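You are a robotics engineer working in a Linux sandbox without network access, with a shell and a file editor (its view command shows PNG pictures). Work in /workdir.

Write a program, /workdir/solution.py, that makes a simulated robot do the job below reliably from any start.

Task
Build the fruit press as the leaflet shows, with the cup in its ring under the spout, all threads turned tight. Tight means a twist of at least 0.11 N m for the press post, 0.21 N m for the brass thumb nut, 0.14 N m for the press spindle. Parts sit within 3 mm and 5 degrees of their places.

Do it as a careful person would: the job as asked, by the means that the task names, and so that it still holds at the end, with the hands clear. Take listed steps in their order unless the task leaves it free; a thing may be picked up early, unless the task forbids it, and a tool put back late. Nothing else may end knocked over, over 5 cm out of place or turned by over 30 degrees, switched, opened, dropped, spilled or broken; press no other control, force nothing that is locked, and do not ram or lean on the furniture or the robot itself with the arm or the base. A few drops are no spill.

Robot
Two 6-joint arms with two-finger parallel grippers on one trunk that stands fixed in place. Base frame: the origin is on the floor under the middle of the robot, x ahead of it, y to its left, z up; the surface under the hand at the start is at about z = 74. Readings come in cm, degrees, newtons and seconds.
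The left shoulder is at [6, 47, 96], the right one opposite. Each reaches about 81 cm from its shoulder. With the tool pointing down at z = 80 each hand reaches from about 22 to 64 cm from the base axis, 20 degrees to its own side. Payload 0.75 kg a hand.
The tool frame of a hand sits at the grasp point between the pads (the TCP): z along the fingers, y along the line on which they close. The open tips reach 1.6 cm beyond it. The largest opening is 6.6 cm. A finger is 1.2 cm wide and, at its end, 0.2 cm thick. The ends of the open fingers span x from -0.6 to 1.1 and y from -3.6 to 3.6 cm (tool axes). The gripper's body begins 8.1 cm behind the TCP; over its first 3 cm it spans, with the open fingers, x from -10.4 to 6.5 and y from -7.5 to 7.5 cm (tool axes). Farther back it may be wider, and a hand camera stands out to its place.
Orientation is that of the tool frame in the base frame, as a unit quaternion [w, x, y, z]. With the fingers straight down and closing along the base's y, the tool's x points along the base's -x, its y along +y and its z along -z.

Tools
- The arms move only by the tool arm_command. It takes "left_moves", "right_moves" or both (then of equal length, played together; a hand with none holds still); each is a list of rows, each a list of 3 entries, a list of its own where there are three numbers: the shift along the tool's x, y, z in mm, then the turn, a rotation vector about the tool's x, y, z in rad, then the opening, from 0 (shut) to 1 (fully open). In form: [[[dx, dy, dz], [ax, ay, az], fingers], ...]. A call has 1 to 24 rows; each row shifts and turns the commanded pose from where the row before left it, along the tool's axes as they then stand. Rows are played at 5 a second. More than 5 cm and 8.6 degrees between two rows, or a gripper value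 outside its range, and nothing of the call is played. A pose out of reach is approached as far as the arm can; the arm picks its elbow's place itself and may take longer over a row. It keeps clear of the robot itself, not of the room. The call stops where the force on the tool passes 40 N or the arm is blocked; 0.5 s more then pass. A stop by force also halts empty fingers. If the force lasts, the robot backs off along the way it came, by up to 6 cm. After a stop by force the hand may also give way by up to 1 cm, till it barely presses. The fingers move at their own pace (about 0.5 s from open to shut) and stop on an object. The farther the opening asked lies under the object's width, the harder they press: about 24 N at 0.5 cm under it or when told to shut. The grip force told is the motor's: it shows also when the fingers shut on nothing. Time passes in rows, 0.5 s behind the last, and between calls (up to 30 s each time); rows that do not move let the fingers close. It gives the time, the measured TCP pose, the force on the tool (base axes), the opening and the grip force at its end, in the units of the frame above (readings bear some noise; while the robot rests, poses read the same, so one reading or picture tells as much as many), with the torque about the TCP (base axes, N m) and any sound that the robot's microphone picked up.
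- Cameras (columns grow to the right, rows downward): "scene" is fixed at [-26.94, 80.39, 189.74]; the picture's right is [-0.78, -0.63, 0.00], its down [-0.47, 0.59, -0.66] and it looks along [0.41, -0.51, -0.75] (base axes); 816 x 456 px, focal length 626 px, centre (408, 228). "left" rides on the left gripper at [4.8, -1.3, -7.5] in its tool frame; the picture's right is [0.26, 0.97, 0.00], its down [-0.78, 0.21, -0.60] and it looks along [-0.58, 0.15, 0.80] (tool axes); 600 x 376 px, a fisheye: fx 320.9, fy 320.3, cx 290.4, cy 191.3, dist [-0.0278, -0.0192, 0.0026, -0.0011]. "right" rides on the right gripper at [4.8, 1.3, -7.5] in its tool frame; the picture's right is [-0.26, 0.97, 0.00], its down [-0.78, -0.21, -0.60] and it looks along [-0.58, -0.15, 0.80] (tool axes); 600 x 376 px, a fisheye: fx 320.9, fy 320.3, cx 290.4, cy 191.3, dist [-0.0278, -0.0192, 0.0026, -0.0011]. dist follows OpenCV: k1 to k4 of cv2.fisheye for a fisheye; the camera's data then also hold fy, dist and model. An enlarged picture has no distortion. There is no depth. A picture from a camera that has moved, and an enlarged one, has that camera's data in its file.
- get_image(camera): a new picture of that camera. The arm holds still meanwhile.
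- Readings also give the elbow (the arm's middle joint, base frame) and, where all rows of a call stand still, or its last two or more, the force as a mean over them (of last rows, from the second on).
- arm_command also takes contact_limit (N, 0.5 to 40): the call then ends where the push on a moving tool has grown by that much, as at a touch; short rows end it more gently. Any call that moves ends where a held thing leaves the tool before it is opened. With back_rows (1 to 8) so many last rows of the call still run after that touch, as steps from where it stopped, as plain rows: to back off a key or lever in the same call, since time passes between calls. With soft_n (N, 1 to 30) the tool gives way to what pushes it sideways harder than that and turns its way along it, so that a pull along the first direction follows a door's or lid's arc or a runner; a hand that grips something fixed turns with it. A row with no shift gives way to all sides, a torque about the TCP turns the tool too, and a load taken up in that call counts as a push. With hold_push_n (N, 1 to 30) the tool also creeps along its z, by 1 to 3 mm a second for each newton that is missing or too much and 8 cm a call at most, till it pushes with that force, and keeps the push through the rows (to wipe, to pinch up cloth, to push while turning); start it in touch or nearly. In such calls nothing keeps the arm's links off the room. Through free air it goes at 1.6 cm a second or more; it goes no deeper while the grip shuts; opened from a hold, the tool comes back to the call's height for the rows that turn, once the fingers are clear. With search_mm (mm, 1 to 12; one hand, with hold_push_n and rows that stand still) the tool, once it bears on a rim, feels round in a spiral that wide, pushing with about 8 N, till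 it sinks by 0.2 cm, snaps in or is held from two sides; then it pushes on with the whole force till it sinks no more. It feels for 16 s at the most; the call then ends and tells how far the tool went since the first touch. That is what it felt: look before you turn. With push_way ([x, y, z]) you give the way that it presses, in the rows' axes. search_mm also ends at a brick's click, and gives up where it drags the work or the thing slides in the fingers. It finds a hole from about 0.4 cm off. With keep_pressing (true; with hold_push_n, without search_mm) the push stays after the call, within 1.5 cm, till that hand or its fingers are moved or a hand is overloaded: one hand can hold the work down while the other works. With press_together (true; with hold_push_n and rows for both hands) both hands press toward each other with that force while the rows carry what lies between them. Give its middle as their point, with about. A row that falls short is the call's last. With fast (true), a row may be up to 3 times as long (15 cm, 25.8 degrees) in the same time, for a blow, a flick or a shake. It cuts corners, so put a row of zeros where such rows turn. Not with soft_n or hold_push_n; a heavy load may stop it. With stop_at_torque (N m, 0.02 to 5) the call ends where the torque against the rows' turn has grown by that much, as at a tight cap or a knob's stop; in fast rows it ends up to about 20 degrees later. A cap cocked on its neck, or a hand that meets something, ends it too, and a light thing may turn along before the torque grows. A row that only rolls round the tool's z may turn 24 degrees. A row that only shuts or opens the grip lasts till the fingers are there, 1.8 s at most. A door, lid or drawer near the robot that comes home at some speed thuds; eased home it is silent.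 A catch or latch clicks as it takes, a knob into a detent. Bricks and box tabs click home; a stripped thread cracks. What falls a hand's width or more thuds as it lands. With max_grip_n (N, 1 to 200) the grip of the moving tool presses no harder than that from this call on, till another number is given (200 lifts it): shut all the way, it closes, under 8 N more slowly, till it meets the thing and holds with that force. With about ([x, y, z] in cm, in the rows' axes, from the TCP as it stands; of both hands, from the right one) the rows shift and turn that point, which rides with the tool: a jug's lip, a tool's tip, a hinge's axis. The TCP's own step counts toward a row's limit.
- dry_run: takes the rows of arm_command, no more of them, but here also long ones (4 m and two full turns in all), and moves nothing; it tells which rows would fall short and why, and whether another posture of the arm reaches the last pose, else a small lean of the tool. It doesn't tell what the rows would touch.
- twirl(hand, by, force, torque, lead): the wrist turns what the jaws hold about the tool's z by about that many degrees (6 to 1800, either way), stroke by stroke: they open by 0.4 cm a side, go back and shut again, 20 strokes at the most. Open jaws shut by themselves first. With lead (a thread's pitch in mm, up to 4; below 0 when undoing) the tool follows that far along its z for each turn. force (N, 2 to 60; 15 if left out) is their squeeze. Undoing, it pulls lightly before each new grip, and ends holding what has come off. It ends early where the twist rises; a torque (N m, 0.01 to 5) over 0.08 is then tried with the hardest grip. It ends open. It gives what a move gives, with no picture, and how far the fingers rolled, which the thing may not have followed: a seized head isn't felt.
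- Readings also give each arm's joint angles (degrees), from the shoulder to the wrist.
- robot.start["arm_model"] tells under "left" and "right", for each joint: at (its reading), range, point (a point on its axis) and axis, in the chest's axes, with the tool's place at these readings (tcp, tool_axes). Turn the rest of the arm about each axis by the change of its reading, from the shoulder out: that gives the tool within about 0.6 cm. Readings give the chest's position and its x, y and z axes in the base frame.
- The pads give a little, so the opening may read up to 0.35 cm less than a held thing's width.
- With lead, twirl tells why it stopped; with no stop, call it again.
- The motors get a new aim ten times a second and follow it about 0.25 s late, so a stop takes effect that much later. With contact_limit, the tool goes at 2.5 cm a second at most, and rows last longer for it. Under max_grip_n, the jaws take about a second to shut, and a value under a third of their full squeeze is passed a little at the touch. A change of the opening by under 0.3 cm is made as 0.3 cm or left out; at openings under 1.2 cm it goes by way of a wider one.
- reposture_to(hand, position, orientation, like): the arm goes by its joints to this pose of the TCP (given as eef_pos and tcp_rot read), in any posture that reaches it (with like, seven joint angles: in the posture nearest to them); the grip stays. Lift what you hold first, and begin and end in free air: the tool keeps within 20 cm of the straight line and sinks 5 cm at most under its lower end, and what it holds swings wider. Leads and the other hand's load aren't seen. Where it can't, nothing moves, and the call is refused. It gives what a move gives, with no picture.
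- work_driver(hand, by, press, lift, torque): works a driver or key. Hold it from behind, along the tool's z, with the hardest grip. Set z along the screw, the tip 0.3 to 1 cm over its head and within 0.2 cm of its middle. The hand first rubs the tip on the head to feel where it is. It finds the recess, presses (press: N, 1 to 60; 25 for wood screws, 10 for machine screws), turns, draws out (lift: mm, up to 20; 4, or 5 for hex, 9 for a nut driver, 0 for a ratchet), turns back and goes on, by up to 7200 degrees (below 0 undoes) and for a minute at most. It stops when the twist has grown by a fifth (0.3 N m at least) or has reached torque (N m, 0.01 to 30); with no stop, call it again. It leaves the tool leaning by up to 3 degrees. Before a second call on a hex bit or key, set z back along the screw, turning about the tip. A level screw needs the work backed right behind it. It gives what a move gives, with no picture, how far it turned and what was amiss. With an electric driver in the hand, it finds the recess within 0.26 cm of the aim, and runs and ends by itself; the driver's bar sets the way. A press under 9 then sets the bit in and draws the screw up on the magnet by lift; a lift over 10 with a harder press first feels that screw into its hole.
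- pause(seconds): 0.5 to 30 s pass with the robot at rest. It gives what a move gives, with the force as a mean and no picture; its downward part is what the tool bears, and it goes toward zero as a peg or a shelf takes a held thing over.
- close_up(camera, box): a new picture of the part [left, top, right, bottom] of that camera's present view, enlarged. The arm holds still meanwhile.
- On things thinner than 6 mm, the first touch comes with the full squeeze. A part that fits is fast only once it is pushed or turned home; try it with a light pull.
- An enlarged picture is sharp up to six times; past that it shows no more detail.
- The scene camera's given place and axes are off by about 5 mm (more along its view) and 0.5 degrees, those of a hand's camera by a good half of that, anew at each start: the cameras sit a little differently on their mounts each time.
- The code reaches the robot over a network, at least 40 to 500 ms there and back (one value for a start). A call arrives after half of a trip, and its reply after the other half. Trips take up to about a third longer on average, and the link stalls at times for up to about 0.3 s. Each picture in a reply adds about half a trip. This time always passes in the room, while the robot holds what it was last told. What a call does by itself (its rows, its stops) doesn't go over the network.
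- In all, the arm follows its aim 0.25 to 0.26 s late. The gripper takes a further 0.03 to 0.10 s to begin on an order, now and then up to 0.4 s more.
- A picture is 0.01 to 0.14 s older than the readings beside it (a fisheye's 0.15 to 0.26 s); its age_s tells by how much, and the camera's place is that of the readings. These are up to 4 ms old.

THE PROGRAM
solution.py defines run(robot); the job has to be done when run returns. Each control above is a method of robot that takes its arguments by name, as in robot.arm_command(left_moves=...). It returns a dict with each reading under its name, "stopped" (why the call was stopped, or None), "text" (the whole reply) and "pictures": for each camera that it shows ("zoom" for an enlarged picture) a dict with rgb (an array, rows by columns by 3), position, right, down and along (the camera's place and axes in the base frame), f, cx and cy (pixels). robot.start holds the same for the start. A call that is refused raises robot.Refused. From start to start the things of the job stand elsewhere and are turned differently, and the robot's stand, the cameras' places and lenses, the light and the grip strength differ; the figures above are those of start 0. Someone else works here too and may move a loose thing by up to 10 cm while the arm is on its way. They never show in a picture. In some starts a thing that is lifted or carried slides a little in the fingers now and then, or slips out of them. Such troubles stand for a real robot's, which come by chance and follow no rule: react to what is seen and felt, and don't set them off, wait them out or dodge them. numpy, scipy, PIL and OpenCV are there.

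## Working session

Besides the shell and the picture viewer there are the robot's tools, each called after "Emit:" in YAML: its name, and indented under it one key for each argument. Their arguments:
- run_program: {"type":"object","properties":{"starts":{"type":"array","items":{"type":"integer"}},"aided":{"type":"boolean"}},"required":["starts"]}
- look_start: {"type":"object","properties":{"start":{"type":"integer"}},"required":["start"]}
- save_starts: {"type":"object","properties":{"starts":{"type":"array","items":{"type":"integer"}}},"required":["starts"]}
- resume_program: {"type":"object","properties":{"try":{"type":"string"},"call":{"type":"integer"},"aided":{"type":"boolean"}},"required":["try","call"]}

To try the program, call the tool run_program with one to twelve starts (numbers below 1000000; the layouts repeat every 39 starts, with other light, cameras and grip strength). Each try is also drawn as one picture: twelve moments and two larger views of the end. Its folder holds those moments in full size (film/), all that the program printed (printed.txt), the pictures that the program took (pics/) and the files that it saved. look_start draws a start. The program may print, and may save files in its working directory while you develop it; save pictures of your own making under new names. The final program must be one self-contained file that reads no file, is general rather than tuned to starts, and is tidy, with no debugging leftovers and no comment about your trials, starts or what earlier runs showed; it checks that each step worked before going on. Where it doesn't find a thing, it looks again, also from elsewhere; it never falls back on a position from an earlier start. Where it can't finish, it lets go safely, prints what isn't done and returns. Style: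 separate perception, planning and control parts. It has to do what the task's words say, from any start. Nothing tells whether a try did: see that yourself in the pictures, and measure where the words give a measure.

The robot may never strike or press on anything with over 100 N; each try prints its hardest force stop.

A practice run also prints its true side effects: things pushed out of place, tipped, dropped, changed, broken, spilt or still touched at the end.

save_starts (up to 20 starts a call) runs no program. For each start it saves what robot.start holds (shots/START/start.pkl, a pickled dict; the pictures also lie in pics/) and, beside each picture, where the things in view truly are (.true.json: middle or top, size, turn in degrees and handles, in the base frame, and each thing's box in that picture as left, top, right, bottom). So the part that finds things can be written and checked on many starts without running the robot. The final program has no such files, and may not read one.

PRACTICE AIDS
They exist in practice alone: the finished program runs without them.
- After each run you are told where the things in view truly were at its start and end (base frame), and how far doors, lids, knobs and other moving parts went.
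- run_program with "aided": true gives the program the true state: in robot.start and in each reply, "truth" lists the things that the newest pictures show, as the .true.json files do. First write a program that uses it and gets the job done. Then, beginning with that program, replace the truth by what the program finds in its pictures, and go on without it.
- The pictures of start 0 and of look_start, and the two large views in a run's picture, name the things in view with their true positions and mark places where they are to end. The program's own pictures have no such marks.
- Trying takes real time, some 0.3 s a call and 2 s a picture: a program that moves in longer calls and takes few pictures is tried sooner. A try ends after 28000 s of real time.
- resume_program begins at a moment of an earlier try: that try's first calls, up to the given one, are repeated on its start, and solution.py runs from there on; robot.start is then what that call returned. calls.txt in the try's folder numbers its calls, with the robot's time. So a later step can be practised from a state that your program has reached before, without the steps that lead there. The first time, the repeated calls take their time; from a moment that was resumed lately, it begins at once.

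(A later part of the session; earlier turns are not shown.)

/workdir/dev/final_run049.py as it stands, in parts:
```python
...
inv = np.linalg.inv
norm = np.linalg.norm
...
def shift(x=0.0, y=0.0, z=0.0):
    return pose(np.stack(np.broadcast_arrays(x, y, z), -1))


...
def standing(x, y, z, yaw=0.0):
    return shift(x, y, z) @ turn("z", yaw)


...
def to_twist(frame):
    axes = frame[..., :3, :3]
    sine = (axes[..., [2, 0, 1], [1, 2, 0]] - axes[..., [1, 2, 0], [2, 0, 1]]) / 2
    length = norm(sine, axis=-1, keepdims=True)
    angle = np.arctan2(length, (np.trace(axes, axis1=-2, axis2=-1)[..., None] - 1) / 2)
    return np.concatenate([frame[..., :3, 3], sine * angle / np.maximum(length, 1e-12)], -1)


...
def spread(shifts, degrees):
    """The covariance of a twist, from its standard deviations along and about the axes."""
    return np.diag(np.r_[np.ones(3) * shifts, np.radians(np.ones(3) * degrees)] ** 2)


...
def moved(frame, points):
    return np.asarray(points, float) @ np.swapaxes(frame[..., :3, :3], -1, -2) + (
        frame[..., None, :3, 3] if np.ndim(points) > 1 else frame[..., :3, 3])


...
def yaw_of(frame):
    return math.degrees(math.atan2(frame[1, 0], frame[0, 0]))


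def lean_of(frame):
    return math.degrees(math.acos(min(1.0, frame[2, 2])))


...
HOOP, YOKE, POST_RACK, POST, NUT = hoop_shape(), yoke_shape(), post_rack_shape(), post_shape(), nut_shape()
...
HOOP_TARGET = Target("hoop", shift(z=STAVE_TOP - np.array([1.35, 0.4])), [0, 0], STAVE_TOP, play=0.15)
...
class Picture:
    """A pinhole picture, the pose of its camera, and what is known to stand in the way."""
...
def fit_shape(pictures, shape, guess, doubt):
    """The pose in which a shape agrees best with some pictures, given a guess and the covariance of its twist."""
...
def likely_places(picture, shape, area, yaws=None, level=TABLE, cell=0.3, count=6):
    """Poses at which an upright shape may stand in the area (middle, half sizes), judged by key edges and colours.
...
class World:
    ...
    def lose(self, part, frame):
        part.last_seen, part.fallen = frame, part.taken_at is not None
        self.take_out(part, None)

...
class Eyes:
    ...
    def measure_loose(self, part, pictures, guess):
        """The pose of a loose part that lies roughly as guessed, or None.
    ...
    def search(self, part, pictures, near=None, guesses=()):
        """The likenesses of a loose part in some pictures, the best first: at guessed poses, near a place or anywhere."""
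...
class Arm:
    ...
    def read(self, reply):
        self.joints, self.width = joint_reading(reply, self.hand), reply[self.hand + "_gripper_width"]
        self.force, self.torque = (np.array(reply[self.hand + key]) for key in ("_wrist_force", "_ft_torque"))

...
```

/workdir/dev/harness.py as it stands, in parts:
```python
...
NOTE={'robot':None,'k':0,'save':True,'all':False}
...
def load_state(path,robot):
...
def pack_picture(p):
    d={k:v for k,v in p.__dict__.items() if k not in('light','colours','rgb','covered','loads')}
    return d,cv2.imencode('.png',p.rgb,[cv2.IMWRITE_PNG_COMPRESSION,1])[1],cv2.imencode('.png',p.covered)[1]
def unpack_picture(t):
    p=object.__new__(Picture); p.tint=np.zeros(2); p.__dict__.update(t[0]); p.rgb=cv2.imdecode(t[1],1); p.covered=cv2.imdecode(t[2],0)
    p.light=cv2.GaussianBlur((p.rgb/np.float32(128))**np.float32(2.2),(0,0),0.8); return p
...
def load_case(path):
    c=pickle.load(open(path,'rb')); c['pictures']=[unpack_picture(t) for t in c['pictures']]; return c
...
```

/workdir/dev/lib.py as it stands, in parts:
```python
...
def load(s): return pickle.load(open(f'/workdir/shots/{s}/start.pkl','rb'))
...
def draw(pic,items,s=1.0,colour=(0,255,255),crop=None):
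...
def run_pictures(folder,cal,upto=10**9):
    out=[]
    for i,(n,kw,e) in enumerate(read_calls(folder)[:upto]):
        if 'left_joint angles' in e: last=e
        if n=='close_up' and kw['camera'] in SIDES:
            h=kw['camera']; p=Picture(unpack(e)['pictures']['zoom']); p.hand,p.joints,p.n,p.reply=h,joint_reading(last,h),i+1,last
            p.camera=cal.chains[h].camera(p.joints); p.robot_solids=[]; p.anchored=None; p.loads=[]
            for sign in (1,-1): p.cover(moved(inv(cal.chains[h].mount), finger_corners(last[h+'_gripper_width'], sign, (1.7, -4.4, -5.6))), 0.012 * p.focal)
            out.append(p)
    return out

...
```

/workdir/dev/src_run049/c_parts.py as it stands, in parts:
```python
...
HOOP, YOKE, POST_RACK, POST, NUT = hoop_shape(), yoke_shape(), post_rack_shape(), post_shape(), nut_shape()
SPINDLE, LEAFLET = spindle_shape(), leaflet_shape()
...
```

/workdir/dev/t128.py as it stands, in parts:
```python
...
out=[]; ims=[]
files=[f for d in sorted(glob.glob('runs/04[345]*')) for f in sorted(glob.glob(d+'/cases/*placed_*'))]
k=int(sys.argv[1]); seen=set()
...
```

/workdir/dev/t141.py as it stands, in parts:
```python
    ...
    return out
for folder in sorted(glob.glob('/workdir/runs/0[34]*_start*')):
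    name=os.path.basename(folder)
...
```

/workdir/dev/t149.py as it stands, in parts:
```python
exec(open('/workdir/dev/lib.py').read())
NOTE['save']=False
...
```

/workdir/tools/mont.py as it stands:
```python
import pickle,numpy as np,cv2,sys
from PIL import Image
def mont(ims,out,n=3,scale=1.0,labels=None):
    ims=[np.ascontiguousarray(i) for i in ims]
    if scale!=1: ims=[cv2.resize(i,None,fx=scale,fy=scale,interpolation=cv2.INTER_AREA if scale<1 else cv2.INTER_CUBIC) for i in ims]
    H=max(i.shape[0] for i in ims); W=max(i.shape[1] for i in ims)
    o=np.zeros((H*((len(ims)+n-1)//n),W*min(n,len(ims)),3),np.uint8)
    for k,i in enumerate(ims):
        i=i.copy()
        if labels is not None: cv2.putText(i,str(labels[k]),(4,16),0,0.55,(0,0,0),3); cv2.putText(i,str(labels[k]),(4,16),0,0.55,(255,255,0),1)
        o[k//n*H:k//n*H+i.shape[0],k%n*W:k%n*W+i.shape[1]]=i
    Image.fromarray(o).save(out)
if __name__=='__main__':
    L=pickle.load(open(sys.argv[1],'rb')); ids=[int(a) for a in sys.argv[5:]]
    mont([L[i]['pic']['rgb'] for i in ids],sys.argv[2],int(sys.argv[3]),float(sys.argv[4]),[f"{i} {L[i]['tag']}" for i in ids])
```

View /tmp/m.png

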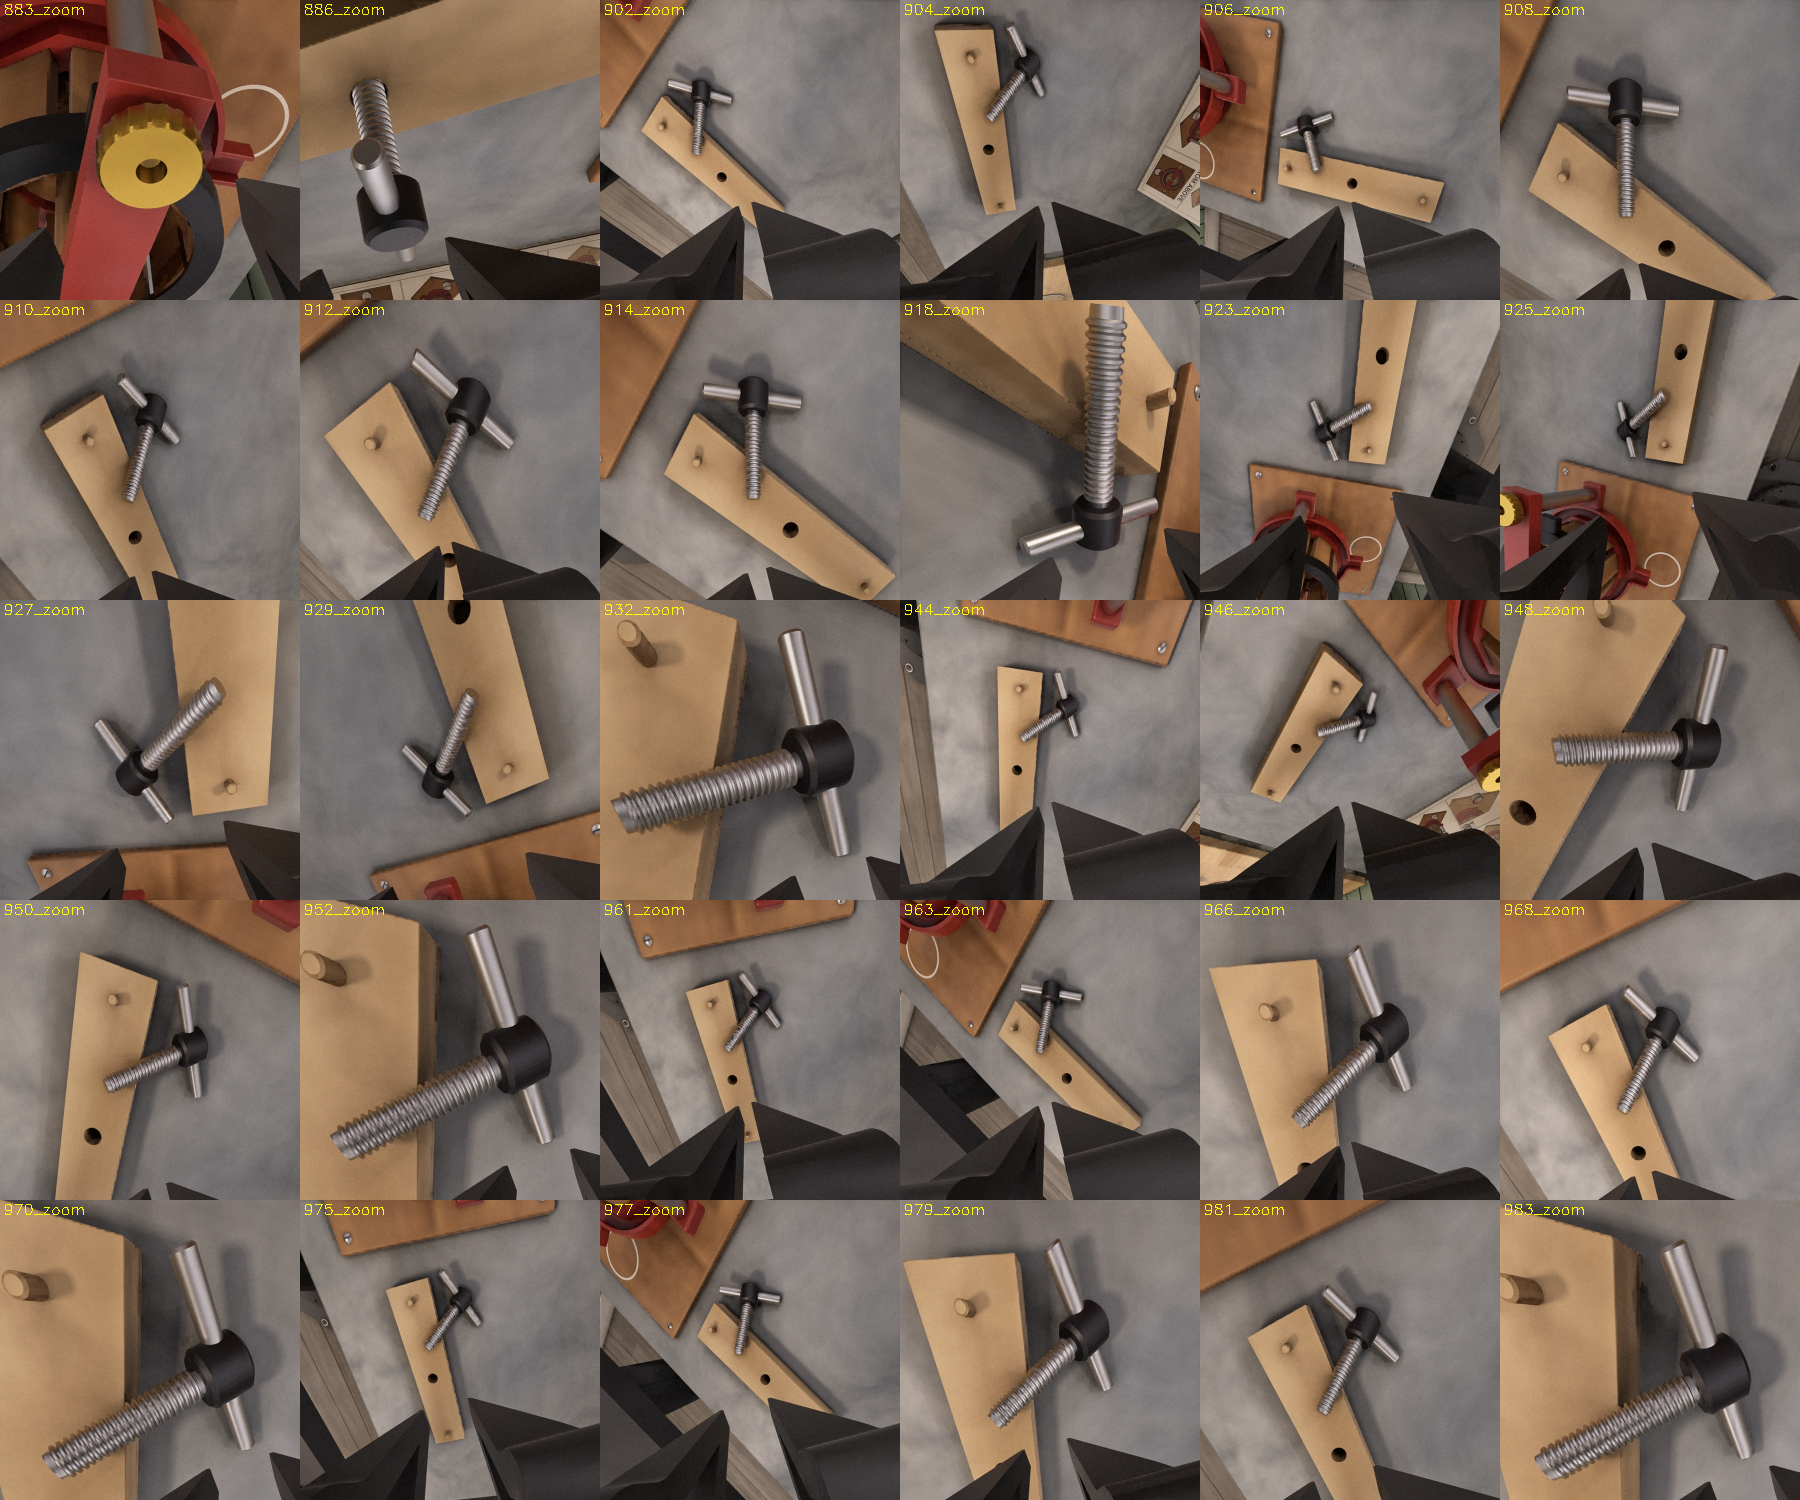

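```bash
cd /workdir; sed -n '/    def let_go/,/    def stroke/p' src/h_job.py | grep -v "^ *note(" ; grep -h "measure hoop" runs/04[568]*/notes.txt | tail -1; grep -n "def slides" -A8 src/c_parts.py | tail -12;  sed -n '/^def hoop_shape/,/^def yoke/p' src/c_parts.py; dev/use.sh dev/e30.py
```

```text
    def let_go(self, arm):
        arm.load = None
        if not arm.opening:
            arm.open_to(opening_for(arm.width + 0.1, RELEASE_GAP))
        arm.withdraw(2, 0.25)
        arm.withdraw(3, 0.5)

    def lift(self, arm, way):
        """Lifts a load out of its seat. Tells whether it came; if the arm sticks, it is eased and then pulls harder."""
        start = arm.tool
        for attempt in range(3):
            if attempt:
                arm.relax()
                arm.push((PAD_MIDDLE, 0, 1.0), (2 + 3 * attempt) * UP, arm.joints)
            arm.line(pose(way) @ start, 0.3, free=False)
            if (arm.tool - start)[2, 3] > way[2] - 1.2:
                return True
        arm.line(start, 0.3, free=False)
        return False

    def pick_up(self, parts, target):
        """Takes one of some like parts. Gives the arm that holds it."""
        world = self.world
        self.study(parts[0])
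        cost, hand, part, variant, grip, gap = plan_pick(world, parts, target)
        if not np.isfinite(cost):
            raise Stuck(f"no hand can grip the {part.name}")
        arm = self.arms[hand]
        arm.opening = opening_for(grip.width, gap)
        self.go(arm, arm.chain.joints_for(part.pose @ variant @ grip.tool @ shift(z=-5)))
        if not self.eyes.locate(hand, part):
            raise self.lost(part, "it is no longer where it was")
        if not self.close_on(arm, part, part.pose @ variant, grip):
            raise self.lost(part, "the fingers missed it")
        part.taken_at, part.fallen, in_press = part.pose, False, inv(world.press) @ part.pose
        world.take_out(part, None)
        by_seat = norm((in_press - target.seats[0])[:3, 3]) < 2.5
        if not self.lift(arm, world.press[:3, :3] @ target.way_out(in_press) if by_seat else LIFT * UP):
            part.pose = arm.load_pose
            part.failures[hand] += 1
            self.let_go(arm)
            raise Stuck(f"the {hand} hand does not get the {part.name} up")
        return arm

    def hand_over(self, giver, costs):
        """Passes a load to the other hand, whose grips have some costs. Tells whether that worked."""
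        taker, part, world = self.other(giver), giver.load, self.world
        met = meeting(giver.chain, taker.chain, giver.grip, part.shape, np.where(costs < AWKWARD - 1, costs, np.inf), world.obstacles())
        if not met:
            return False
        _, posture, grip = met
        self.go(giver, posture)
        self.eyes.measure_load(giver, [self.eyes.photograph(giver.hand, moved(giver.load_pose, part.shape.corners))])
        taker.opening = opening_for(grip.width, TAKING_GAP)
        self.go(taker, taker.chain.joints_for(giver.load_pose @ grip.tool @ shift(z=-5)))
        seen = self.eyes.locate_load(taker, giver)
        taken = seen is not None and self.close_on(taker, part, seen, grip)
        self.let_go(giver if taken else taker)
        self.park(giver if taken else taker)
        return taken

    def set_down(self, arm, target=None):
        """Puts a load on a free spot, from where a target can be served if one is given."""
        part = arm.load
        spot = plan_rest(self.world, arm.chain, part, arm.grip, target)
        if spot is None and self.hand_over(arm, np.array([grip.cost for grip in part.shape.grips])):
            arm = self.holder
            spot = plan_rest(self.world, arm.chain, part, arm.grip, target)
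        if spot is None:
            raise Stuck(f"there is no place to set the {part.name} down")
        self.go(arm, arm.chain.joints_for(shift(z=LIFT) @ spot @ inv(arm.in_tool)))
        arm.line(shift(z=-0.4) @ spot @ inv(arm.in_tool), 0.25, free=False)
        arm.relax()
        part.pose = pose((*arm.load_pose[:2, 3], spot[2, 3]), spot[:3, :3])
        self.let_go(arm)

    def choose_seat(self, arm, target):
        """The seat at which a hand can best let go of its load, turning the load's frame to suit; or None."""
        shape, world = arm.load.shape, self.world
        costs = putting_costs(arm.chain, world.obstacles(), shape, [arm.grip], target.within(world.press))[0]
        seat, way = np.unravel_index(costs.argmin(), costs.shape)
        if costs.min() > AWKWARD:
            return None
        arm.in_tool = arm.in_tool @ inv(shape.symmetries[way])
        return target.seats[seat]

    def attend(self, arm, joints, frame, shape, avoid=()):
        """Before a hand goes to a posture, brings the other one's camera to watch a part that will then have a pose."""
        other, world = self.other(arm), self.world
        coming = arm.chain.solids(joints, arm.width)
        points = moved(frame, shape.corners + (shape.middle - shape.corners) * [0, 0, 0.1])
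        points = np.vstack([points, *[points[points[:, 2] < points[:, 2].mean()]] * 2])
        space = Space(other.chain, world.obstacles() + arm.solids + arm.load_solids + coming + placed(frame, shape.solids))
        posture = side_view(space, other.joints, points, world.part_solids() + coming, arm.chain.camera(joints)[:3, 3],
                            arm.chain.tool(joints)[:3, 1], avoid)
        if posture is not None:
            self.go(other, posture)

    def look_at_seat(self, part, *frames):
        points = np.vstack([moved(frame, part.shape.corners) for frame in frames])
        return [self.eyes.at_press(hand, part, points) for hand in SIDES]

    def aim(self, arm, target, seat, avoid):
        """Brings a load to hover by its seat and measures it from two sides. Tells whether it hangs about as thought."""
        shape, press, thought = arm.load.shape, self.world.press, arm.in_tool
        hover = press @ pose(target.way_out(seat)) @ seat
        posture = arm.chain.joints_for(hover @ inv(thought))
        self.attend(arm, posture, hover, shape, avoid)
        self.go(arm, posture)
        seen = self.eyes.measure_load(arm, self.look_at_seat(arm.load, arm.load_pose, press @ seat))
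        return seen and gap_between(thought, arm.in_tool)[1] < 7

    def askew(self, arm, seat):
        """Looks whether a load has tipped or slid in the fingers instead of going onto its stud."""
        self.eyes.measure_load(arm, self.look_at_seat(arm.load, arm.load_pose))
        off = inv(self.world.press @ seat) @ arm.load_pose
        return norm(off[:2, 3]) > 0.2 or off[2, 3] > 0.2 or lean_of(off) > 5

    def put_in(self, arm, target, seat):
        """Feeds a load into its seat. Tells whether it went in; if not, it is drawn out again or was not tried."""
        press, corners, floor = self.world.press, arm.load.shape.corners, seat[2, 3]

        def tool_at(height):
            return press @ shift(z=height - floor) @ seat @ inv(arm.in_tool)

        def height():
            return (inv(press) @ arm.load_pose)[2, 3]

        lead = seat @ standing(0, 0, -0.3, -np.linspace(0, target.lead_in, 10)[1:])
        if target.lead_in:
            postures = arm.chain.joints_for(press @ lead @ inv(arm.in_tool))
            if joint_room(postures).min() < 2.5:
                return False
            self.make_room(arm, postures)
        if height() > target.mouth + 2:
            arm.line(tool_at(target.mouth + 1.1), 0.3)
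        above = 0.3 if target.thread else 0.05
        foot = moved(arm.in_tool, corners[corners[:, 2] < 0.5])
        arm.approach(tool_at(target.mouth + above), 0.8 * UP, foot, target.play, loose=UP, sunk=above + 0.35)
        lag, entered = np.clip(height() - target.mouth - above, 0, 0.8), max(target.mouth - 0.3, (target.mouth + floor) / 2)
        for goal in (target.mouth - 0.75, floor - 0.25, floor - 0.7):
            if goal < target.mouth - 0.7:
                arm.line(tool_at(goal - lag) @ arm.bias, 0.22, free=False)
                if height() > entered or height() < floor + 0.15:
                    break
        if not target.seats[0][2, 3] - 0.35 < height() < min(floor + 0.3, entered) or (target.on_stud and self.askew(arm, seat)):
            arm.line(tool_at(target.mouth + target.hover[2]), 0.25, free=False)
            return False
        if target.lead_in:
            arm.venture(press @ shift(z=-lag) @ lead @ inv(arm.in_tool) @ arm.bias, 0.35, free=False)
        arm.relax()
        return True

    def slide_in(self, arm, target, seat):
        """Sets a load down short of its seat and slides it there. Tells whether it got there; if not, it is drawn back."""
        press = self.world.press
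        goal, back = press @ shift(z=-0.1) @ seat @ inv(arm.in_tool), press[:3, :3] @ (target.hover * [1, 1, 0])
        arm.line(pose(back) @ goal, 0.25, free=False)
        arm.line(pose(back / 3) @ goal, 0.25, free=False)
        off = arm.approach(goal, back / 3, [arm.in_tool[:3, 3]], target.play, loose=UP)
        if off > 0.2:
            arm.line(pose(back) @ goal, 0.25, free=False)
        return off <= 0.2

    def inspect(self, arm, part, doubt):
        """Measures a part that this hand has let go of in the press, and checks that it sits in its place."""
        world, target = self.world, part.target
        for attempt in range(2):
            self.attend(arm, arm.joints, part.pose, part.shape, [self.other(arm).eye] * attempt)
            pictures = self.look_at_seat(part, part.pose)
            seen = self.eyes.measure(part, pictures, world.press @ part.seat, [doubt, 9 * doubt])
            if seen is not None:
            if seen is not None and (attempt or target.holds(part.shape, inv(world.press) @ seen)):
                world.settle(part, seen, target)
                if not part.target:
                    raise Stuck(f"the {part.name} does not sit in its place")
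                return
        raise self.lost(part, "it is not seen in its place")

    def fit_part(self, shape, target):
        """Brings a part of some shape into its seat."""
        world, eyes = self.world, []
        for attempt in range(8):
            arm = self.holder or self.pick_up(world.supply(shape), target)
            part, seat = arm.load, self.choose_seat(arm, target)
            if seat is None or len(eyes) == 4:
                costs = putting_costs(self.other(arm).chain, world.obstacles(), shape, shape.grips, target.within(world.press))
                if len(eyes) == 4 or not self.hand_over(arm, costs.min((1, 2))):
                    self.set_down(arm, target)
                eyes = []
            elif self.aim(arm, target, seat, eyes[attempt % 2:]) and (self.slide_in if target.slides else self.put_in)(arm, target, seat):
                yaw = yaw_of(inv(world.press) @ arm.load_pose)
                world.build_in(part, standing(*seat[:3, 3], yaw) if target.thread else target.home, target)
                self.let_go(arm)
                self.inspect(arm, part, ON_BOARD if target.slides else IN_SEAT)
                return
            else:
                eyes.append(self.other(arm).eye)
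        raise Stuck(f"the {target.name} does not go in")

    def stroke(self, arm, sweep, part, degrees, steps=1, **options):
[322] measure hoop right support=0.60 seen=352 err=[ 0.08 -0.   -0.03  0.09  0.33  0.37]
151-        """Points, directions and signs of all edges, with those that the round sides show to this eye."""
152-        rows = [self.edges[:, :7]]
--
422:    def slides(self):
423-        return bool(self.hover[0])
424-
425-    def way_out(self, frame):
426-        """The shift that takes a part from a pose by its seat to where it hovers."""
427-        return self.hover + UP * max(0, self.mouth - frame[2, 3])
428-
429-    def within(self, press):
430-        return self._replace(seats=[press @ seat for seat in self.seats], mouth=self.mouth + press[2, 3])
def hoop_shape():
    shape = Shape(0.6, 180, weight=0.6)
    shape.side(7.09, (0, 1.6), 6.75)
    shape.solids.append(tube(7.09, (1.3, 1.6), 5.56))
    shape.circle(7.09, 0)
    shape.circle(7.09, 1.6, key=True)
    shape.circle(5.56, 1.6, key=True)
    for side in (1, -1):
        shape.box(both(1.15), sorted((side * 7.0, side * 8.8)), (0.35, 1.55), key=True)
        shape.paint("dark", [(x, side * y) for x in both(0.5) for y in (7.6, 8.3)], 1.6)
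    shape.paint("dark", polygon(6.1, 12), 1.6)
    shape.paint("light", [*polygon(3, 4), *polygon(9, 6)], 1.6)
    for bearing in range(-72, 73, 36):
        shape.grip(1.53, moved(turn("z", bearing), (6.32, 0, 1.4)), [bearing + 90], TOP_TILTS, 0.45)
    shape.grip(2.3, (0, 8.1, 1.0), [90], TOP_TILTS, 0.5, 3.5)
    return shape


def yoke_shape():
```

Emit:
run_program:
  starts: [335,336]

```text
start 335: the program ran to its end; ended at 2224 s after 1094 calls; force stops 0; side effects: none; picture: runs/050_start335/film.png
truly, at the start (base frame, cm): oak stave middle [53.6, 41.9, 79.7], turned -99.0 degrees; oak stave middle [53.0, 37.8, 79.7], turned -99.0 degrees; oak stave middle [52.3, 33.6, 79.7], turned -99.0 degrees; oak stave middle [51.6, 29.5, 79.7], turned -99.0 degrees; oak stave middle [50.9, 25.3, 79.7], turned -99.0 degrees; oak stave middle [59.2, 41.0, 79.7], turned -99.0 degrees; oak stave middle [58.5, 36.9, 79.7], turned -99.0 degrees; oak stave middle [57.8, 32.7, 79.7], turned -99.0 degrees; oak stave middle [57.1, 28.6, 79.7], turned -99.0 degrees; oak stave middle [56.5, 24.4, 79.7], turned -99.0 degrees; basket hoop middle [56.4, -28.4, 74.8], turned -36.0 degrees; pressing ram middle [37.7, 30.0, 79.6], turned -80.0 degrees; press yoke middle [30.6, -24.9, 75.0], turned -89.0 degrees; enamel juice cup middle [36.4, 42.1, 75.7], turned -166.0 degrees; press post middle [38.3, -14.4, 83.7], turned -88.0 degrees; brass thumb nut middle [38.5, -19.3, 77.5], turned -88.0 degrees
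truly, at the end (base frame, cm): oak stave middle [40.4, 3.1, 84.6], turned -162.0 degrees; oak stave middle [42.6, 0.2, 84.6], turned -126.0 degrees; oak stave middle [49.5, 0.2, 84.6], turned -54.0 degrees; oak stave middle [51.6, 6.8, 84.6], turned -162.0 degrees; oak stave middle [49.5, 9.7, 84.6], turned -126.0 degrees; oak stave middle [46.0, 10.9, 84.6], turned 90.0 degrees; oak stave middle [42.5, 9.7, 84.6], turned 126.0 degrees; oak stave middle [40.4, 6.9, 84.6], turned 162.0 degrees; oak stave middle [46.0, -0.9, 84.6], turned -90.0 degrees; oak stave middle [51.6, 3.2, 84.6], turned 162.0 degrees; basket hoop middle [46.0, 4.9, 88.9], turned 0.0 degrees; pressing ram middle [46.1, 4.9, 85.3], turned 59.0 degrees; press yoke middle [46.0, 5.0, 93.2], turned 90.0 degrees; enamel juice cup middle [33.7, 4.9, 76.9], turned 84.0 degrees; press post middle [46.0, 15.8, 87.9], turned -155.0 degrees; brass thumb nut middle [46.0, 15.8, 94.6], turned -39.0 degrees
survey 136; s54 58; s18 27; s-18 38; s-54 29; s-90 36; s-126 32; s-162 33; s162 35; s126 31; s90 37; hoop 37; ram 67; leftpost 305; 
 FAIL rightpost 471 Again: the post 2 has left the fingers.
rightpost 289; yoke 54;  STOP 732 torque grew by amount ; leftnut 320; rightnut 294; spindle 262; cup 52; 
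calls 1094 cpu 103

start 336: the program ran to its end; ended at 2969 s after 1180 calls; force stops 0; side effects: none; picture: runs/050_start336/film.png
truly, at the start (base frame, cm): oak stave middle [54.7, 49.5, 79.7], turned -84.0 degrees; oak stave middle [55.1, 45.3, 79.7], turned -84.0 degrees; oak stave middle [55.5, 41.2, 79.7], turned -84.0 degrees; oak stave middle [55.9, 37.0, 79.7], turned -84.0 degrees; oak stave middle [56.3, 32.8, 79.7], turned -84.0 degrees; oak stave middle [60.2, 50.1, 79.7], turned -84.0 degrees; oak stave middle [60.6, 45.9, 79.7], turned -84.0 degrees; oak stave middle [61.1, 41.7, 79.7], turned -84.0 degrees; oak stave middle [61.5, 37.5, 79.7], turned -84.0 degrees; oak stave middle [61.9, 33.4, 79.7], turned -84.0 degrees; basket hoop middle [61.7, -16.0, 74.8], turned 0.0 degrees; pressing ram middle [44.4, 34.6, 79.6], turned -97.0 degrees; press yoke middle [37.7, -23.3, 75.0], turned -90.0 degrees; enamel juice cup middle [77.0, 33.4, 75.7], turned -178.0 degrees; press post middle [47.6, -10.2, 83.7], turned -88.0 degrees; brass thumb nut middle [47.7, -15.1, 77.5], turned -88.0 degrees
truly, at the end (base frame, cm): oak stave middle [50.4, 8.1, 84.6], turned 18.0 degrees; oak stave middle [59.5, 5.2, 84.6], turned 126.0 degrees; oak stave middle [61.6, 8.2, 84.6], turned 162.0 degrees; oak stave middle [52.5, 5.2, 84.6], turned -126.0 degrees; oak stave middle [59.5, 14.7, 84.6], turned -126.0 degrees; oak stave middle [56.0, 15.8, 84.6], turned -90.0 degrees; oak stave middle [52.6, 14.7, 84.6], turned -54.0 degrees; oak stave middle [50.4, 11.9, 84.6], turned 162.0 degrees; oak stave middle [56.0, 4.1, 84.6], turned -90.0 degrees; oak stave middle [61.6, 11.8, 84.6], turned -162.0 degrees; basket hoop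 middle [56.0, 9.7, 88.9], turned -180.0 degrees; pressing ram middle [56.0, 9.8, 85.3], turned -111.0 degrees; press yoke middle [55.9, 10.0, 93.2], turned 90.0 degrees; enamel juice cup middle [43.7, 10.0, 76.9], turned -148.0 degrees; press post middle [56.0, 20.8, 87.9], turned -120.0 degrees; brass thumb nut middle [56.0, 20.8, 94.6], turned -130.0 degrees
survey 167; s54 49; s18 45; s-18 42; s-54 51; s-90 47; s-126 34; s-162 44; s162 47; s126 35; s90 44; hoop 77; 
 FAIL ram 319 Again: the ram has to be found again: the fingers missed it.
ram 54; leftpost 285; rightpost 411; yoke 95;  STOP 770 torque grew by amount ;  STOP 775 torque grew by amount ; leftnut 442; rightnut 438; spindle 408; cup 57; 
calls 1180 cpu 127
```

```bash
cd /workdir; export OMP_NUM_THREADS=1 OPENBLAS_NUM_THREADS=1; grep -i "hoop\|DONE" runs/050_start336/notes.txt | cut -c1-170 | tail -24; cat > dev/t150.py <<'E'
exec(open('/workdir/dev/lib.py').read())
NOTE['save']=False
for run in sys.argv[1:]:
    folder='/workdir/runs/'+run; print(run)
    n0=int(os.path.basename(glob.glob(folder+'/state/*_hoop.pkl')[0]).split('_')[0]); out=[]
    for f in sorted(glob.glob(folder+'/cases/*')):
        n=int(os.path.basename(f)[:4])
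        if n<n0-2 or 'loose' in f: continue
        c=load_case(f); P=[p for p in c['pictures'] if getattr(p,'anchored',None) is not None]
        if len(P)<2: continue
        home=c['press']@HOOP_TARGET.home
        for p in P: p.hiders=[s for s in p.hiders if not (abs(s[1][0]-7.09)<.01 or (abs(s[1][0]-1.15)<.01 and abs(s[1][1]-.9)<.01))]
        fit=fit_shape(P,HOOP,home,spread([.2,.2,.05],[.5,.5,2]))
        if fit.seen>100 and fit.support>.35: t=to_twist(inv(home)@fit.pose); out.append('%s %.2f %.2f'%(os.path.basename(f)[1:-4].replace('placed_','P').replace('held_','h'),t[0],t[1]))
    print('; '.join(out))
E
python dev/t150.py 050_start336 050_start335
```

```text
[281] DONE s90 
[281] pick hoop right cost=3.40 gap=0.55 width=1.53 at=[1.99 6.   1.54] tilt=14.93
[283] locate hoop support=0.67 colour=1 seen=154 err=[ 0.04  0.11  0.06 -0.13 -0.27 -0.12]
[286] closed hoop width=1.51 wanted=1.53 error=[ 0.08  0.07  0.09  0.03 -0.03 -0.01] grip=33.00
[287] seat hoop cost=inf seat=0
[287] hand over hoop cost=0.35 at=[-2.02 -5.99  1.53]
[290] measure hoop right support=0.70 seen=107 err=[ 0.09 -0.07  0.06 -0.54 -0.16  0.4 ]
[293] measure hoop left support=0.53 seen=143 err=[ 0.1   0.06  0.05 -0.19 -0.32  0.31]
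[296] closed hoop width=1.51 wanted=1.53 error=[ 0.05  0.09 -0.    0.05 -0.13 -0.24] grip=32.70
[301] seat hoop cost=0.40 seat=1
[306] measure hoop left support=0.58 seen=243 err=[-0.15  0.12  0.26  1.28 -0.13  1.79]
[306] measure hoop right support=0.58 seen=243 err=[-0.15  0.12  0.26  1.28 -0.13  1.79]
[314] measure hoop left support=0.59 seen=334 err=[ 0.09 -0.22 -0.02 -0.21  0.02 -0.16]
[314] measure hoop right support=0.59 seen=334 err=[ 0.09 -0.22 -0.02 -0.21  0.02 -0.16]
[314] placed hoop off=[ 0.09 -0.22 -0.02 -0.21  0.02 -0.16] at=[ 0.09 -0.22 14.11] yaw=-0.16
[314] DONE hoop 
[349] DONE ram 
[454] DONE leftpost 
[608] DONE rightpost 
[648] DONE yoke 
[810] DONE leftnut 
[960] DONE rightnut 
[1152] DONE spindle 
[1174] DONE cup 
050_start336
314_Phoop 0.09 -0.23; 337_hram 0.08 -0.23; 349_Pram 0.07 -0.23; 360_hpost1 0.06 -0.23; 365_hpost1 0.10 -0.12; 373_Ppost1 0.01 -0.24; 405_Ppost1 0.11 -0.23; 454_Ppost1 0.10 -0.24; 467_hpost2 0.06 -0.19; 475_hpost2 0.06 -0.19; 482_hpost2 0.09 -0.21; 488_Ppost2 0.07 -0.20; 547_Ppost2 0.07 -0.21; 608_Ppost2 0.06 -0.21; 637_hyoke 0.08 -0.23; 648_Pyoke 0.07 -0.22; 006_Pspindle 0.06 -0.24; 020_Pspindle 0.05 -0.24; 034_Pspindle 0.06 -0.25; 063_Pspindle 0.06 -0.25; 152_Pspindle 0.07 -0.23
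050_start335
292_Phoop 0.01 -0.09; 303_hram -0.05 -0.09; 313_hram 0.01 -0.08; 330_Pram -0.04 -0.09; 345_hpost1 0.01 -0.09; 350_hpost1 0.01 -0.09; 358_Ppost1 -0.06 -0.08; 395_Ppost1 0.06 -0.08; 464_Ppost1 -0.02 -0.11; 494_hpost2 0.05 -0.06; 499_hpost2 0.09 -0.08; 505_Ppost2 -0.03 -0.05; 550_Ppost2 -0.02 -0.05; 611_Ppost2 -0.04 -0.05; 625_hyoke -0.00 -0.10; 639_Pyoke -0.00 -0.08; 999_Pspindle -0.03 -0.04; 060_Pspindle -0.00 -0.05
```

```bash
cd /workdir; cp dev/final_run049.py solution.py; python - <<'E'
import glob,re,numpy as np
R={}
for f in sorted(glob.glob('/workdir/runs/0[45]*/notes.txt')):
    L=open(f).read().split('\n'); cur={}
    for l in L:
        m=re.match(r'\[\d+\] (pick|hand over|seat|placed|measure) (hoop|ram|cup|yoke)\b(.*)',l)
        if not m: continue
        c=cur.setdefault(m[2],{})
        if m[1]=='pick': c['hand']=m[3].split()[0][0]; c['at']=np.array(re.search(r'at=\[(.*?)\]',l)[1].split(),float)
        if m[1]=='hand over': c['hand']='l' if c.get('hand')=='r' else 'r'
        if m[1]=='seat': c['seat']=l[-1]
        if m[1]=='placed': R.setdefault(m[2],[]).append((f.split('/')[3],c.get('hand'),c.get('seat'),np.array(re.search(r'at=\[(.*?)\]',l)[1].split(),float)[:2]-([-12.2,0] if m[2]=='cup' else 0)))
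for k,v in R.items():
    d=np.array([np.linalg.norm(x[3]) for x in v]); print(k,len(v),np.percentile(d,[50,75,90,95,98,100]).round(2),'mean',np.mean([x[3] for x in v],0).round(2))
v=R['hoop']
for h in 'lr':
    for s in '01':
        a=np.array([x[3] for x in v if x[1]==h and x[2]==s])
        if len(a): print(h,s,len(a),a.mean(0).round(2),a.std(0).round(2),np.percentile(np.linalg.norm(a,axis=1),[50,90,100]).round(2))
print([(x[0][1:],x[1],x[2],x[3].tolist()) for x in v if np.linalg.norm(x[3])>0.18])
E
sed -n '/    def relax/,/^    def [a-z_]*(/p;' src/g_control.py; sed -n '/    def approach/,/    def push/p' src/g_control.py | grep -v "^ *note(" | head -60
```

```text
hoop 82 [0.09 0.14 0.17 0.23 0.24 0.26] mean [-0.01 -0.01]
ram 82 [0.13 0.16 0.19 0.21 0.21 0.23] mean [ 0.07 -0.04]
yoke 80 [0.11 0.13 0.15 0.16 0.17 0.18] mean [0.04 0.02]
cup 65 [0.08 0.12 0.16 0.18 0.19 0.24] mean [-0.01 -0.01]
l 1 18 [-0.02 -0.04] [0.07 0.08] [0.08 0.19 0.24]
r 1 64 [-0.01 -0.  ] [0.09 0.08] [0.09 0.17 0.26]
[('40_start13', 'r', '1', [0.16, 0.2]), ('42_start136', 'r', '1', [-0.09, -0.18]), ('42_start152', 'r', '1', [0.25, 0.0]), ('43_start168', 'r', '1', [0.2, 0.13]), ('43_start182', 'r', '1', [0.08, -0.18]), ('45_start221', 'r', '1', [0.23, 0.02]), ('46_start264', 'l', '1', [-0.17, -0.16]), ('50_start336', 'l', '1', [0.09, -0.22])]
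    def relax(self):
        """Takes the push off whatever the tool leans on, leaving the joints where they are."""
        self._play((self.joints + self._trail(self.joints).mean(0))[None])

    def push(self, point, force, posture):
    def approach(self, goal, back, points, within, tries=6, loose=(0, 0, 0), sunk=np.inf):
        """Slides the tool to a goal from a shift back, till points that ride with it land within some distance of
        their places, not counting a loose direction, or have sunk so far against it. Tells how far off they are.

        A sticking joint cannot creep, so each correction takes a new run-up."""
        loose, aim = np.array(loose, float), goal
        for attempt in range(tries):
            shares = [1, 1, 0.65, 0.3, 0] if attempt else [1, 0.65, 0.3, 0]
            self._play(self._commands(self._postures(pose(np.outer(shares, back)) @ aim)))
            short = loose @ (self.tool - goal)[:3, 3]
            landed = pose(-short * loose) @ self.tool
            misses = moved(landed, points) - moved(goal, points)
            off = norm(misses - np.outer(misses @ loose, loose), axis=1).max()
            if off < within or -short > sunk or self.stopped or attempt == tries - 1:
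                break
            aim = aim @ from_twist(0.55 * to_twist(inv(landed) @ goal))
        self.bias = inv(goal) @ aim
        return off

    def relax(self):
        """Takes the push off whatever the tool leans on, leaving the joints where they are."""
        self._play((self.joints + self._trail(self.joints).mean(0))[None])

    def push(self, point, force, posture):
```

```bash
cd /workdir; export OMP_NUM_THREADS=1 OPENBLAS_NUM_THREADS=1; grep -l "hoop does not sit" runs/*/printed.txt; grep -h "does not sit" runs/0[34]*/printed.txt | grep -o "the [a-z0-9 ]* does not sit" | sort | uniq -c; grep -n "def slides" -B1 -A6 src/c_parts.py | head -3; grep -n "slides" src/c_parts.py; cat > dev/t151.py <<'E'
exec(open('/workdir/dev/lib.py').read())
NOTE['save']=False
rack=standing(38.3,-14.4,74,-88)@shift(10.5)
job=load_state(glob.glob('/workdir/runs/050_start335/state/*_survey.pkl')[0],None); W=job.world; rack=W.post_rack.pose
out={}
for n in (902,904,906,908,910,912,914,923,925,927,929,944,946,950,961,963,966,968,975,977,979,981):
    d=json.load(open(f'/workdir/runs/049_start335/pics/{n}_zoom.json')); d['rgb']=cv2.imread(f'/workdir/runs/049_start335/pics/{n}_zoom.png')[...,::-1].copy()
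    p=Picture(d); p.hand='right'; p.covered[int(p.size[1]*.78):]=0
    f=max((fit_shape([p],POST_RACK,g,spread(1.2,3)) for g in [rack]+[fr for lift in (-2,0,2) for _,fr in likely_places(p,POST_RACK,(rack[:3,3],6),yaw_of(rack)+np.arange(-9,10,3.),74+lift,0.3,1)]),key=lambda f:f.support)
    print(n,'%.2f'%f.support,f.seen,to_twist(inv(rack)@f.pose)*[1,1,1,57,57,57])
    p.camera=rack@inv(f.pose)@p.camera; out[n]=(f.support,p)
pickle.dump({n:(s,pack_picture(p)) for n,(s,p) in out.items()},open('/tmp/335.pkl','wb'))
E
time python dev/t151.py
```

```text
runs/037_start0/printed.txt
runs/037_start34/printed.txt
      2 the hoop does not sit
      3 the nut 1 does not sit
143-    @property
144:    def slides(self):
145-        """No shift and, for a slender part, shifts along its length, which leave most of its edges on the same lines."""
144:    def slides(self):
422:    def slides(self):
437:        centred = norm(off[:2, 3]) < (0.2 if self.slides else 0.5 if self.thread else 0.26)
902 0.82 157 [-1.33 -1.25 -0.62 -2.23  2.36  2.38]
904 0.87 140 [ 2.13 -1.8   0.3   0.3   1.55  3.32]
906 0.85 157 [-1.23 -0.53 -0.95 -0.76  4.81  3.  ]
908 0.82 135 [-0.73 -1.04 -0.31 -2.99  1.91  3.55]
910 0.78 144 [ 0.02 -2.01  0.39 -5.4   0.85  3.71]
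912 0.66 110 [-0.57 -0.68 -0.43 -2.72  1.51  3.86]
914 0.88 147 [-0.98 -0.81 -1.04  4.94  2.    2.62]
923 0.92 100 [-0.42 -1.84 -0.15 -1.64  2.55  2.73]
925 0.91 117 [ 0.85 -2.19  0.23 -3.31  0.4   3.59]
927 0.88 70 [ 0.05 -1.13 -0.52 -2.28  1.58  3.85]
929 0.96 77 [ 0.2  -2.11 -0.01 -4.41  1.34  3.33]
944 0.73 124 [-1.25 -1.66 -0.34  0.94  0.84  1.98]
946 0.84 171 [ 0.57 -2.44  0.39 -3.93  0.89  3.36]
950 0.80 77 [-0.77 -1.54  0.    0.23  2.21  2.52]
961 0.67 171 [-1.25 -1.38 -0.93  1.54  0.67  2.28]
963 0.78 157 [-1.63 -0.49 -1.33 -1.5   2.25  2.14]
966 0.69 92 [ 3.31 -0.46 -0.21  1.98  2.23  4.15]
968 0.84 113 [-1.13 -1.41 -0.34 -2.99  2.19  2.99]
975 0.84 158 [-1.25 -1.44 -0.6   1.29  2.46  2.39]
977 0.71 157 [-1.64 -0.44 -1.29 -1.46  2.8   2.34]
979 0.88 96 [-0.65 -0.73 -0.41 -2.95  1.83  4.1 ]
981 0.84 111 [-1.12 -1.36 -0.25 -2.94  2.4   3.06]
real	0m6.108s
user	0m5.584s
sys	0m0.284s
```

```bash
cd /workdir; export OMP_NUM_THREADS=1 OPENBLAS_NUM_THREADS=1; sed -n 143,150p src/c_parts.py; grep -o ".\{60\}the hoop does not sit.\{160\}" runs/037_start0/printed.txt runs/037_start34/printed.txt | head; grep -A2 "hoop does not sit" runs/037_start0/printed.txt runs/037_start34/printed.txt | cut -c1-200; cat > dev/t152.py <<'E'
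exec(open('/workdir/dev/lib.py').read())
NOTE['save']=False; NOTE['all']=True
job=load_state(glob.glob('/workdir/runs/050_start335/state/*_rightnut.pkl')[0],None); W=job.world; E=job.eyes
D={n:unpack_picture(t) for n,(s,t) in pickle.load(open('/tmp/335.pkl','rb')).items()}
for p in D.values(): p.anchored=inv(W.press)@p.camera; p.robot_solids=[]; p.loads=[]
sp=W.spindle; sp.taken_at=sp.pose; W.lose(sp,sp.pose); ims=[]
for wide,close in (((902,904,906),(908,910)),((902,904,906),(912,914)),((923,925),(927,929)),((944,946),(950,914)),((961,963),(968,908)),((975,977),(979,981))):
    NOTE['all']=False; F=E.search(sp,[D[n] for n in wide],moved(sp.last_seen,SPINDLE.middle)); f=F[0]; NOTE['all']=True
    roll=lambda T:math.degrees(math.asin(T[2,0]))
    print('found %.2f'%f.support,moved(f.pose,SPINDLE.middle),'lean %.0f roll %.0f'%(lean_of(f.pose),roll(f.pose)))
    t=time.time(); g=E.measure_loose(sp,[D[n] for n in close],f.pose)
    if g is not None: print('   ->',moved(g,SPINDLE.middle),'lean %.0f roll %.0f'%(lean_of(g),roll(g)),'%.1fs'%(time.time()-t))
    ims.append(draw(D[close[0]],[(SPINDLE,f.pose if g is None else g)],.8,crop=330))
cv2.imwrite('/tmp/m.png',np.hstack(ims)[...,::-1])
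E
python dev/t152.py
```

```text
    @property
    def slides(self):
        """No shift and, for a slender part, shifts along its length, which leave most of its edges on the same lines."""
        sizes = np.ptp(self.corners, axis=0)
        slender = sizes > 3 * np.median(sizes)
        return [pose(along * slender) for along in ((0, -3.0, 3.0) if slender.any() else (0,))]

    def outline(self, eye):
runs/037_start0/printed.txt: FAIL hoop 309 Trying again, since the hoop does not sit in its place.
runs/037_start0/printed.txt-   HEARD 335 thud
runs/037_start0/printed.txt-
--
runs/037_start34/printed.txt: FAIL hoop 289 Trying again, since the hoop does not sit in its place.
runs/037_start34/printed.txt-   HEARD 320 thud
runs/037_start34/printed.txt-hoop 112; ram 49; leftpost 286; rightpost 302;    STOP 594 stopped in row 6 (left hand): the arm was blocked; the commanded pose is now the measured one
found 0.30 [ 42.87 -12.17  74.87] lean 85 roll -4
[] loose spindle supports=[0.27 0.25] counts=[118. 116.] err=[-1.45  0.96  0.4   4.04 10.55 -1.47] lean=89.83
found 0.30 [ 42.87 -12.17  74.87] lean 85 roll -4
[] loose spindle supports=[0.27 0.33] counts=[109. 113.] err=[ 0.43 -0.04  0.36 -4.62  0.54  4.31] lean=80.20
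found 0.45 [ 41.99 -17.15  74.88] lean 88 roll 14
[] loose spindle supports=[0.46 0.41] counts=[90. 87.] err=[ 0.54  0.56 -0.17  1.43 -2.91 -0.64] lean=89.64
   -> [ 41.72 -17.11  75.32] lean 90 roll 13 0.2s
found 0.38 [ 24.09 -15.16  75.3 ] lean 88 roll -2
[] loose spindle supports=[0.   0.42] counts=[ 0. 63.] err=[0.54 0.75 1.   0.18 0.39 1.94] lean=88.33
   -> [ 23.54 -14.15  76.04] lean 88 roll -0 0.1s
found 0.38 [ 42.12 -17.16  77.14] lean 88 roll 7
[] loose spindle supports=[0.52 0.45] counts=[116. 113.] err=[-0.22  0.17 -0.19 12.14  0.97 11.95] lean=100.02
   -> [ 41.86 -17.26  76.3 ] lean 100 roll 19 0.2s
found 0.38 [ 41.99 -17.46  76.76] lean 85 roll -12
[] loose spindle supports=[0.31 0.47] counts=[94. 94.] err=[-0.34 -1.28  0.05 -9.5   7.79 -6.06] lean=78.40
   -> [ 41.89 -17.29  76.14] lean 78 roll -20 0.3sTraceback (most recent call last):
  File "/workdir/dev/t152.py", line 14, in <module>
    cv2.imwrite('/tmp/m.png',np.hstack(ims)[...,::-1])
                             ~~~~~~~~~^^^^^
    return _nx.concatenate(arrs, 1, dtype=dtype, casting=casting)
           ~~~~~~~~~~~~~~~^^^^^^^^^^^^^^^^^^^^^^^^^^^^^^^^^^^^^^^
ValueError: all the input array dimensions except for the concatenation axis must match exactly, but along dimension 0, the array at index 0 has size 330 and the array at index 3 has size 480
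```

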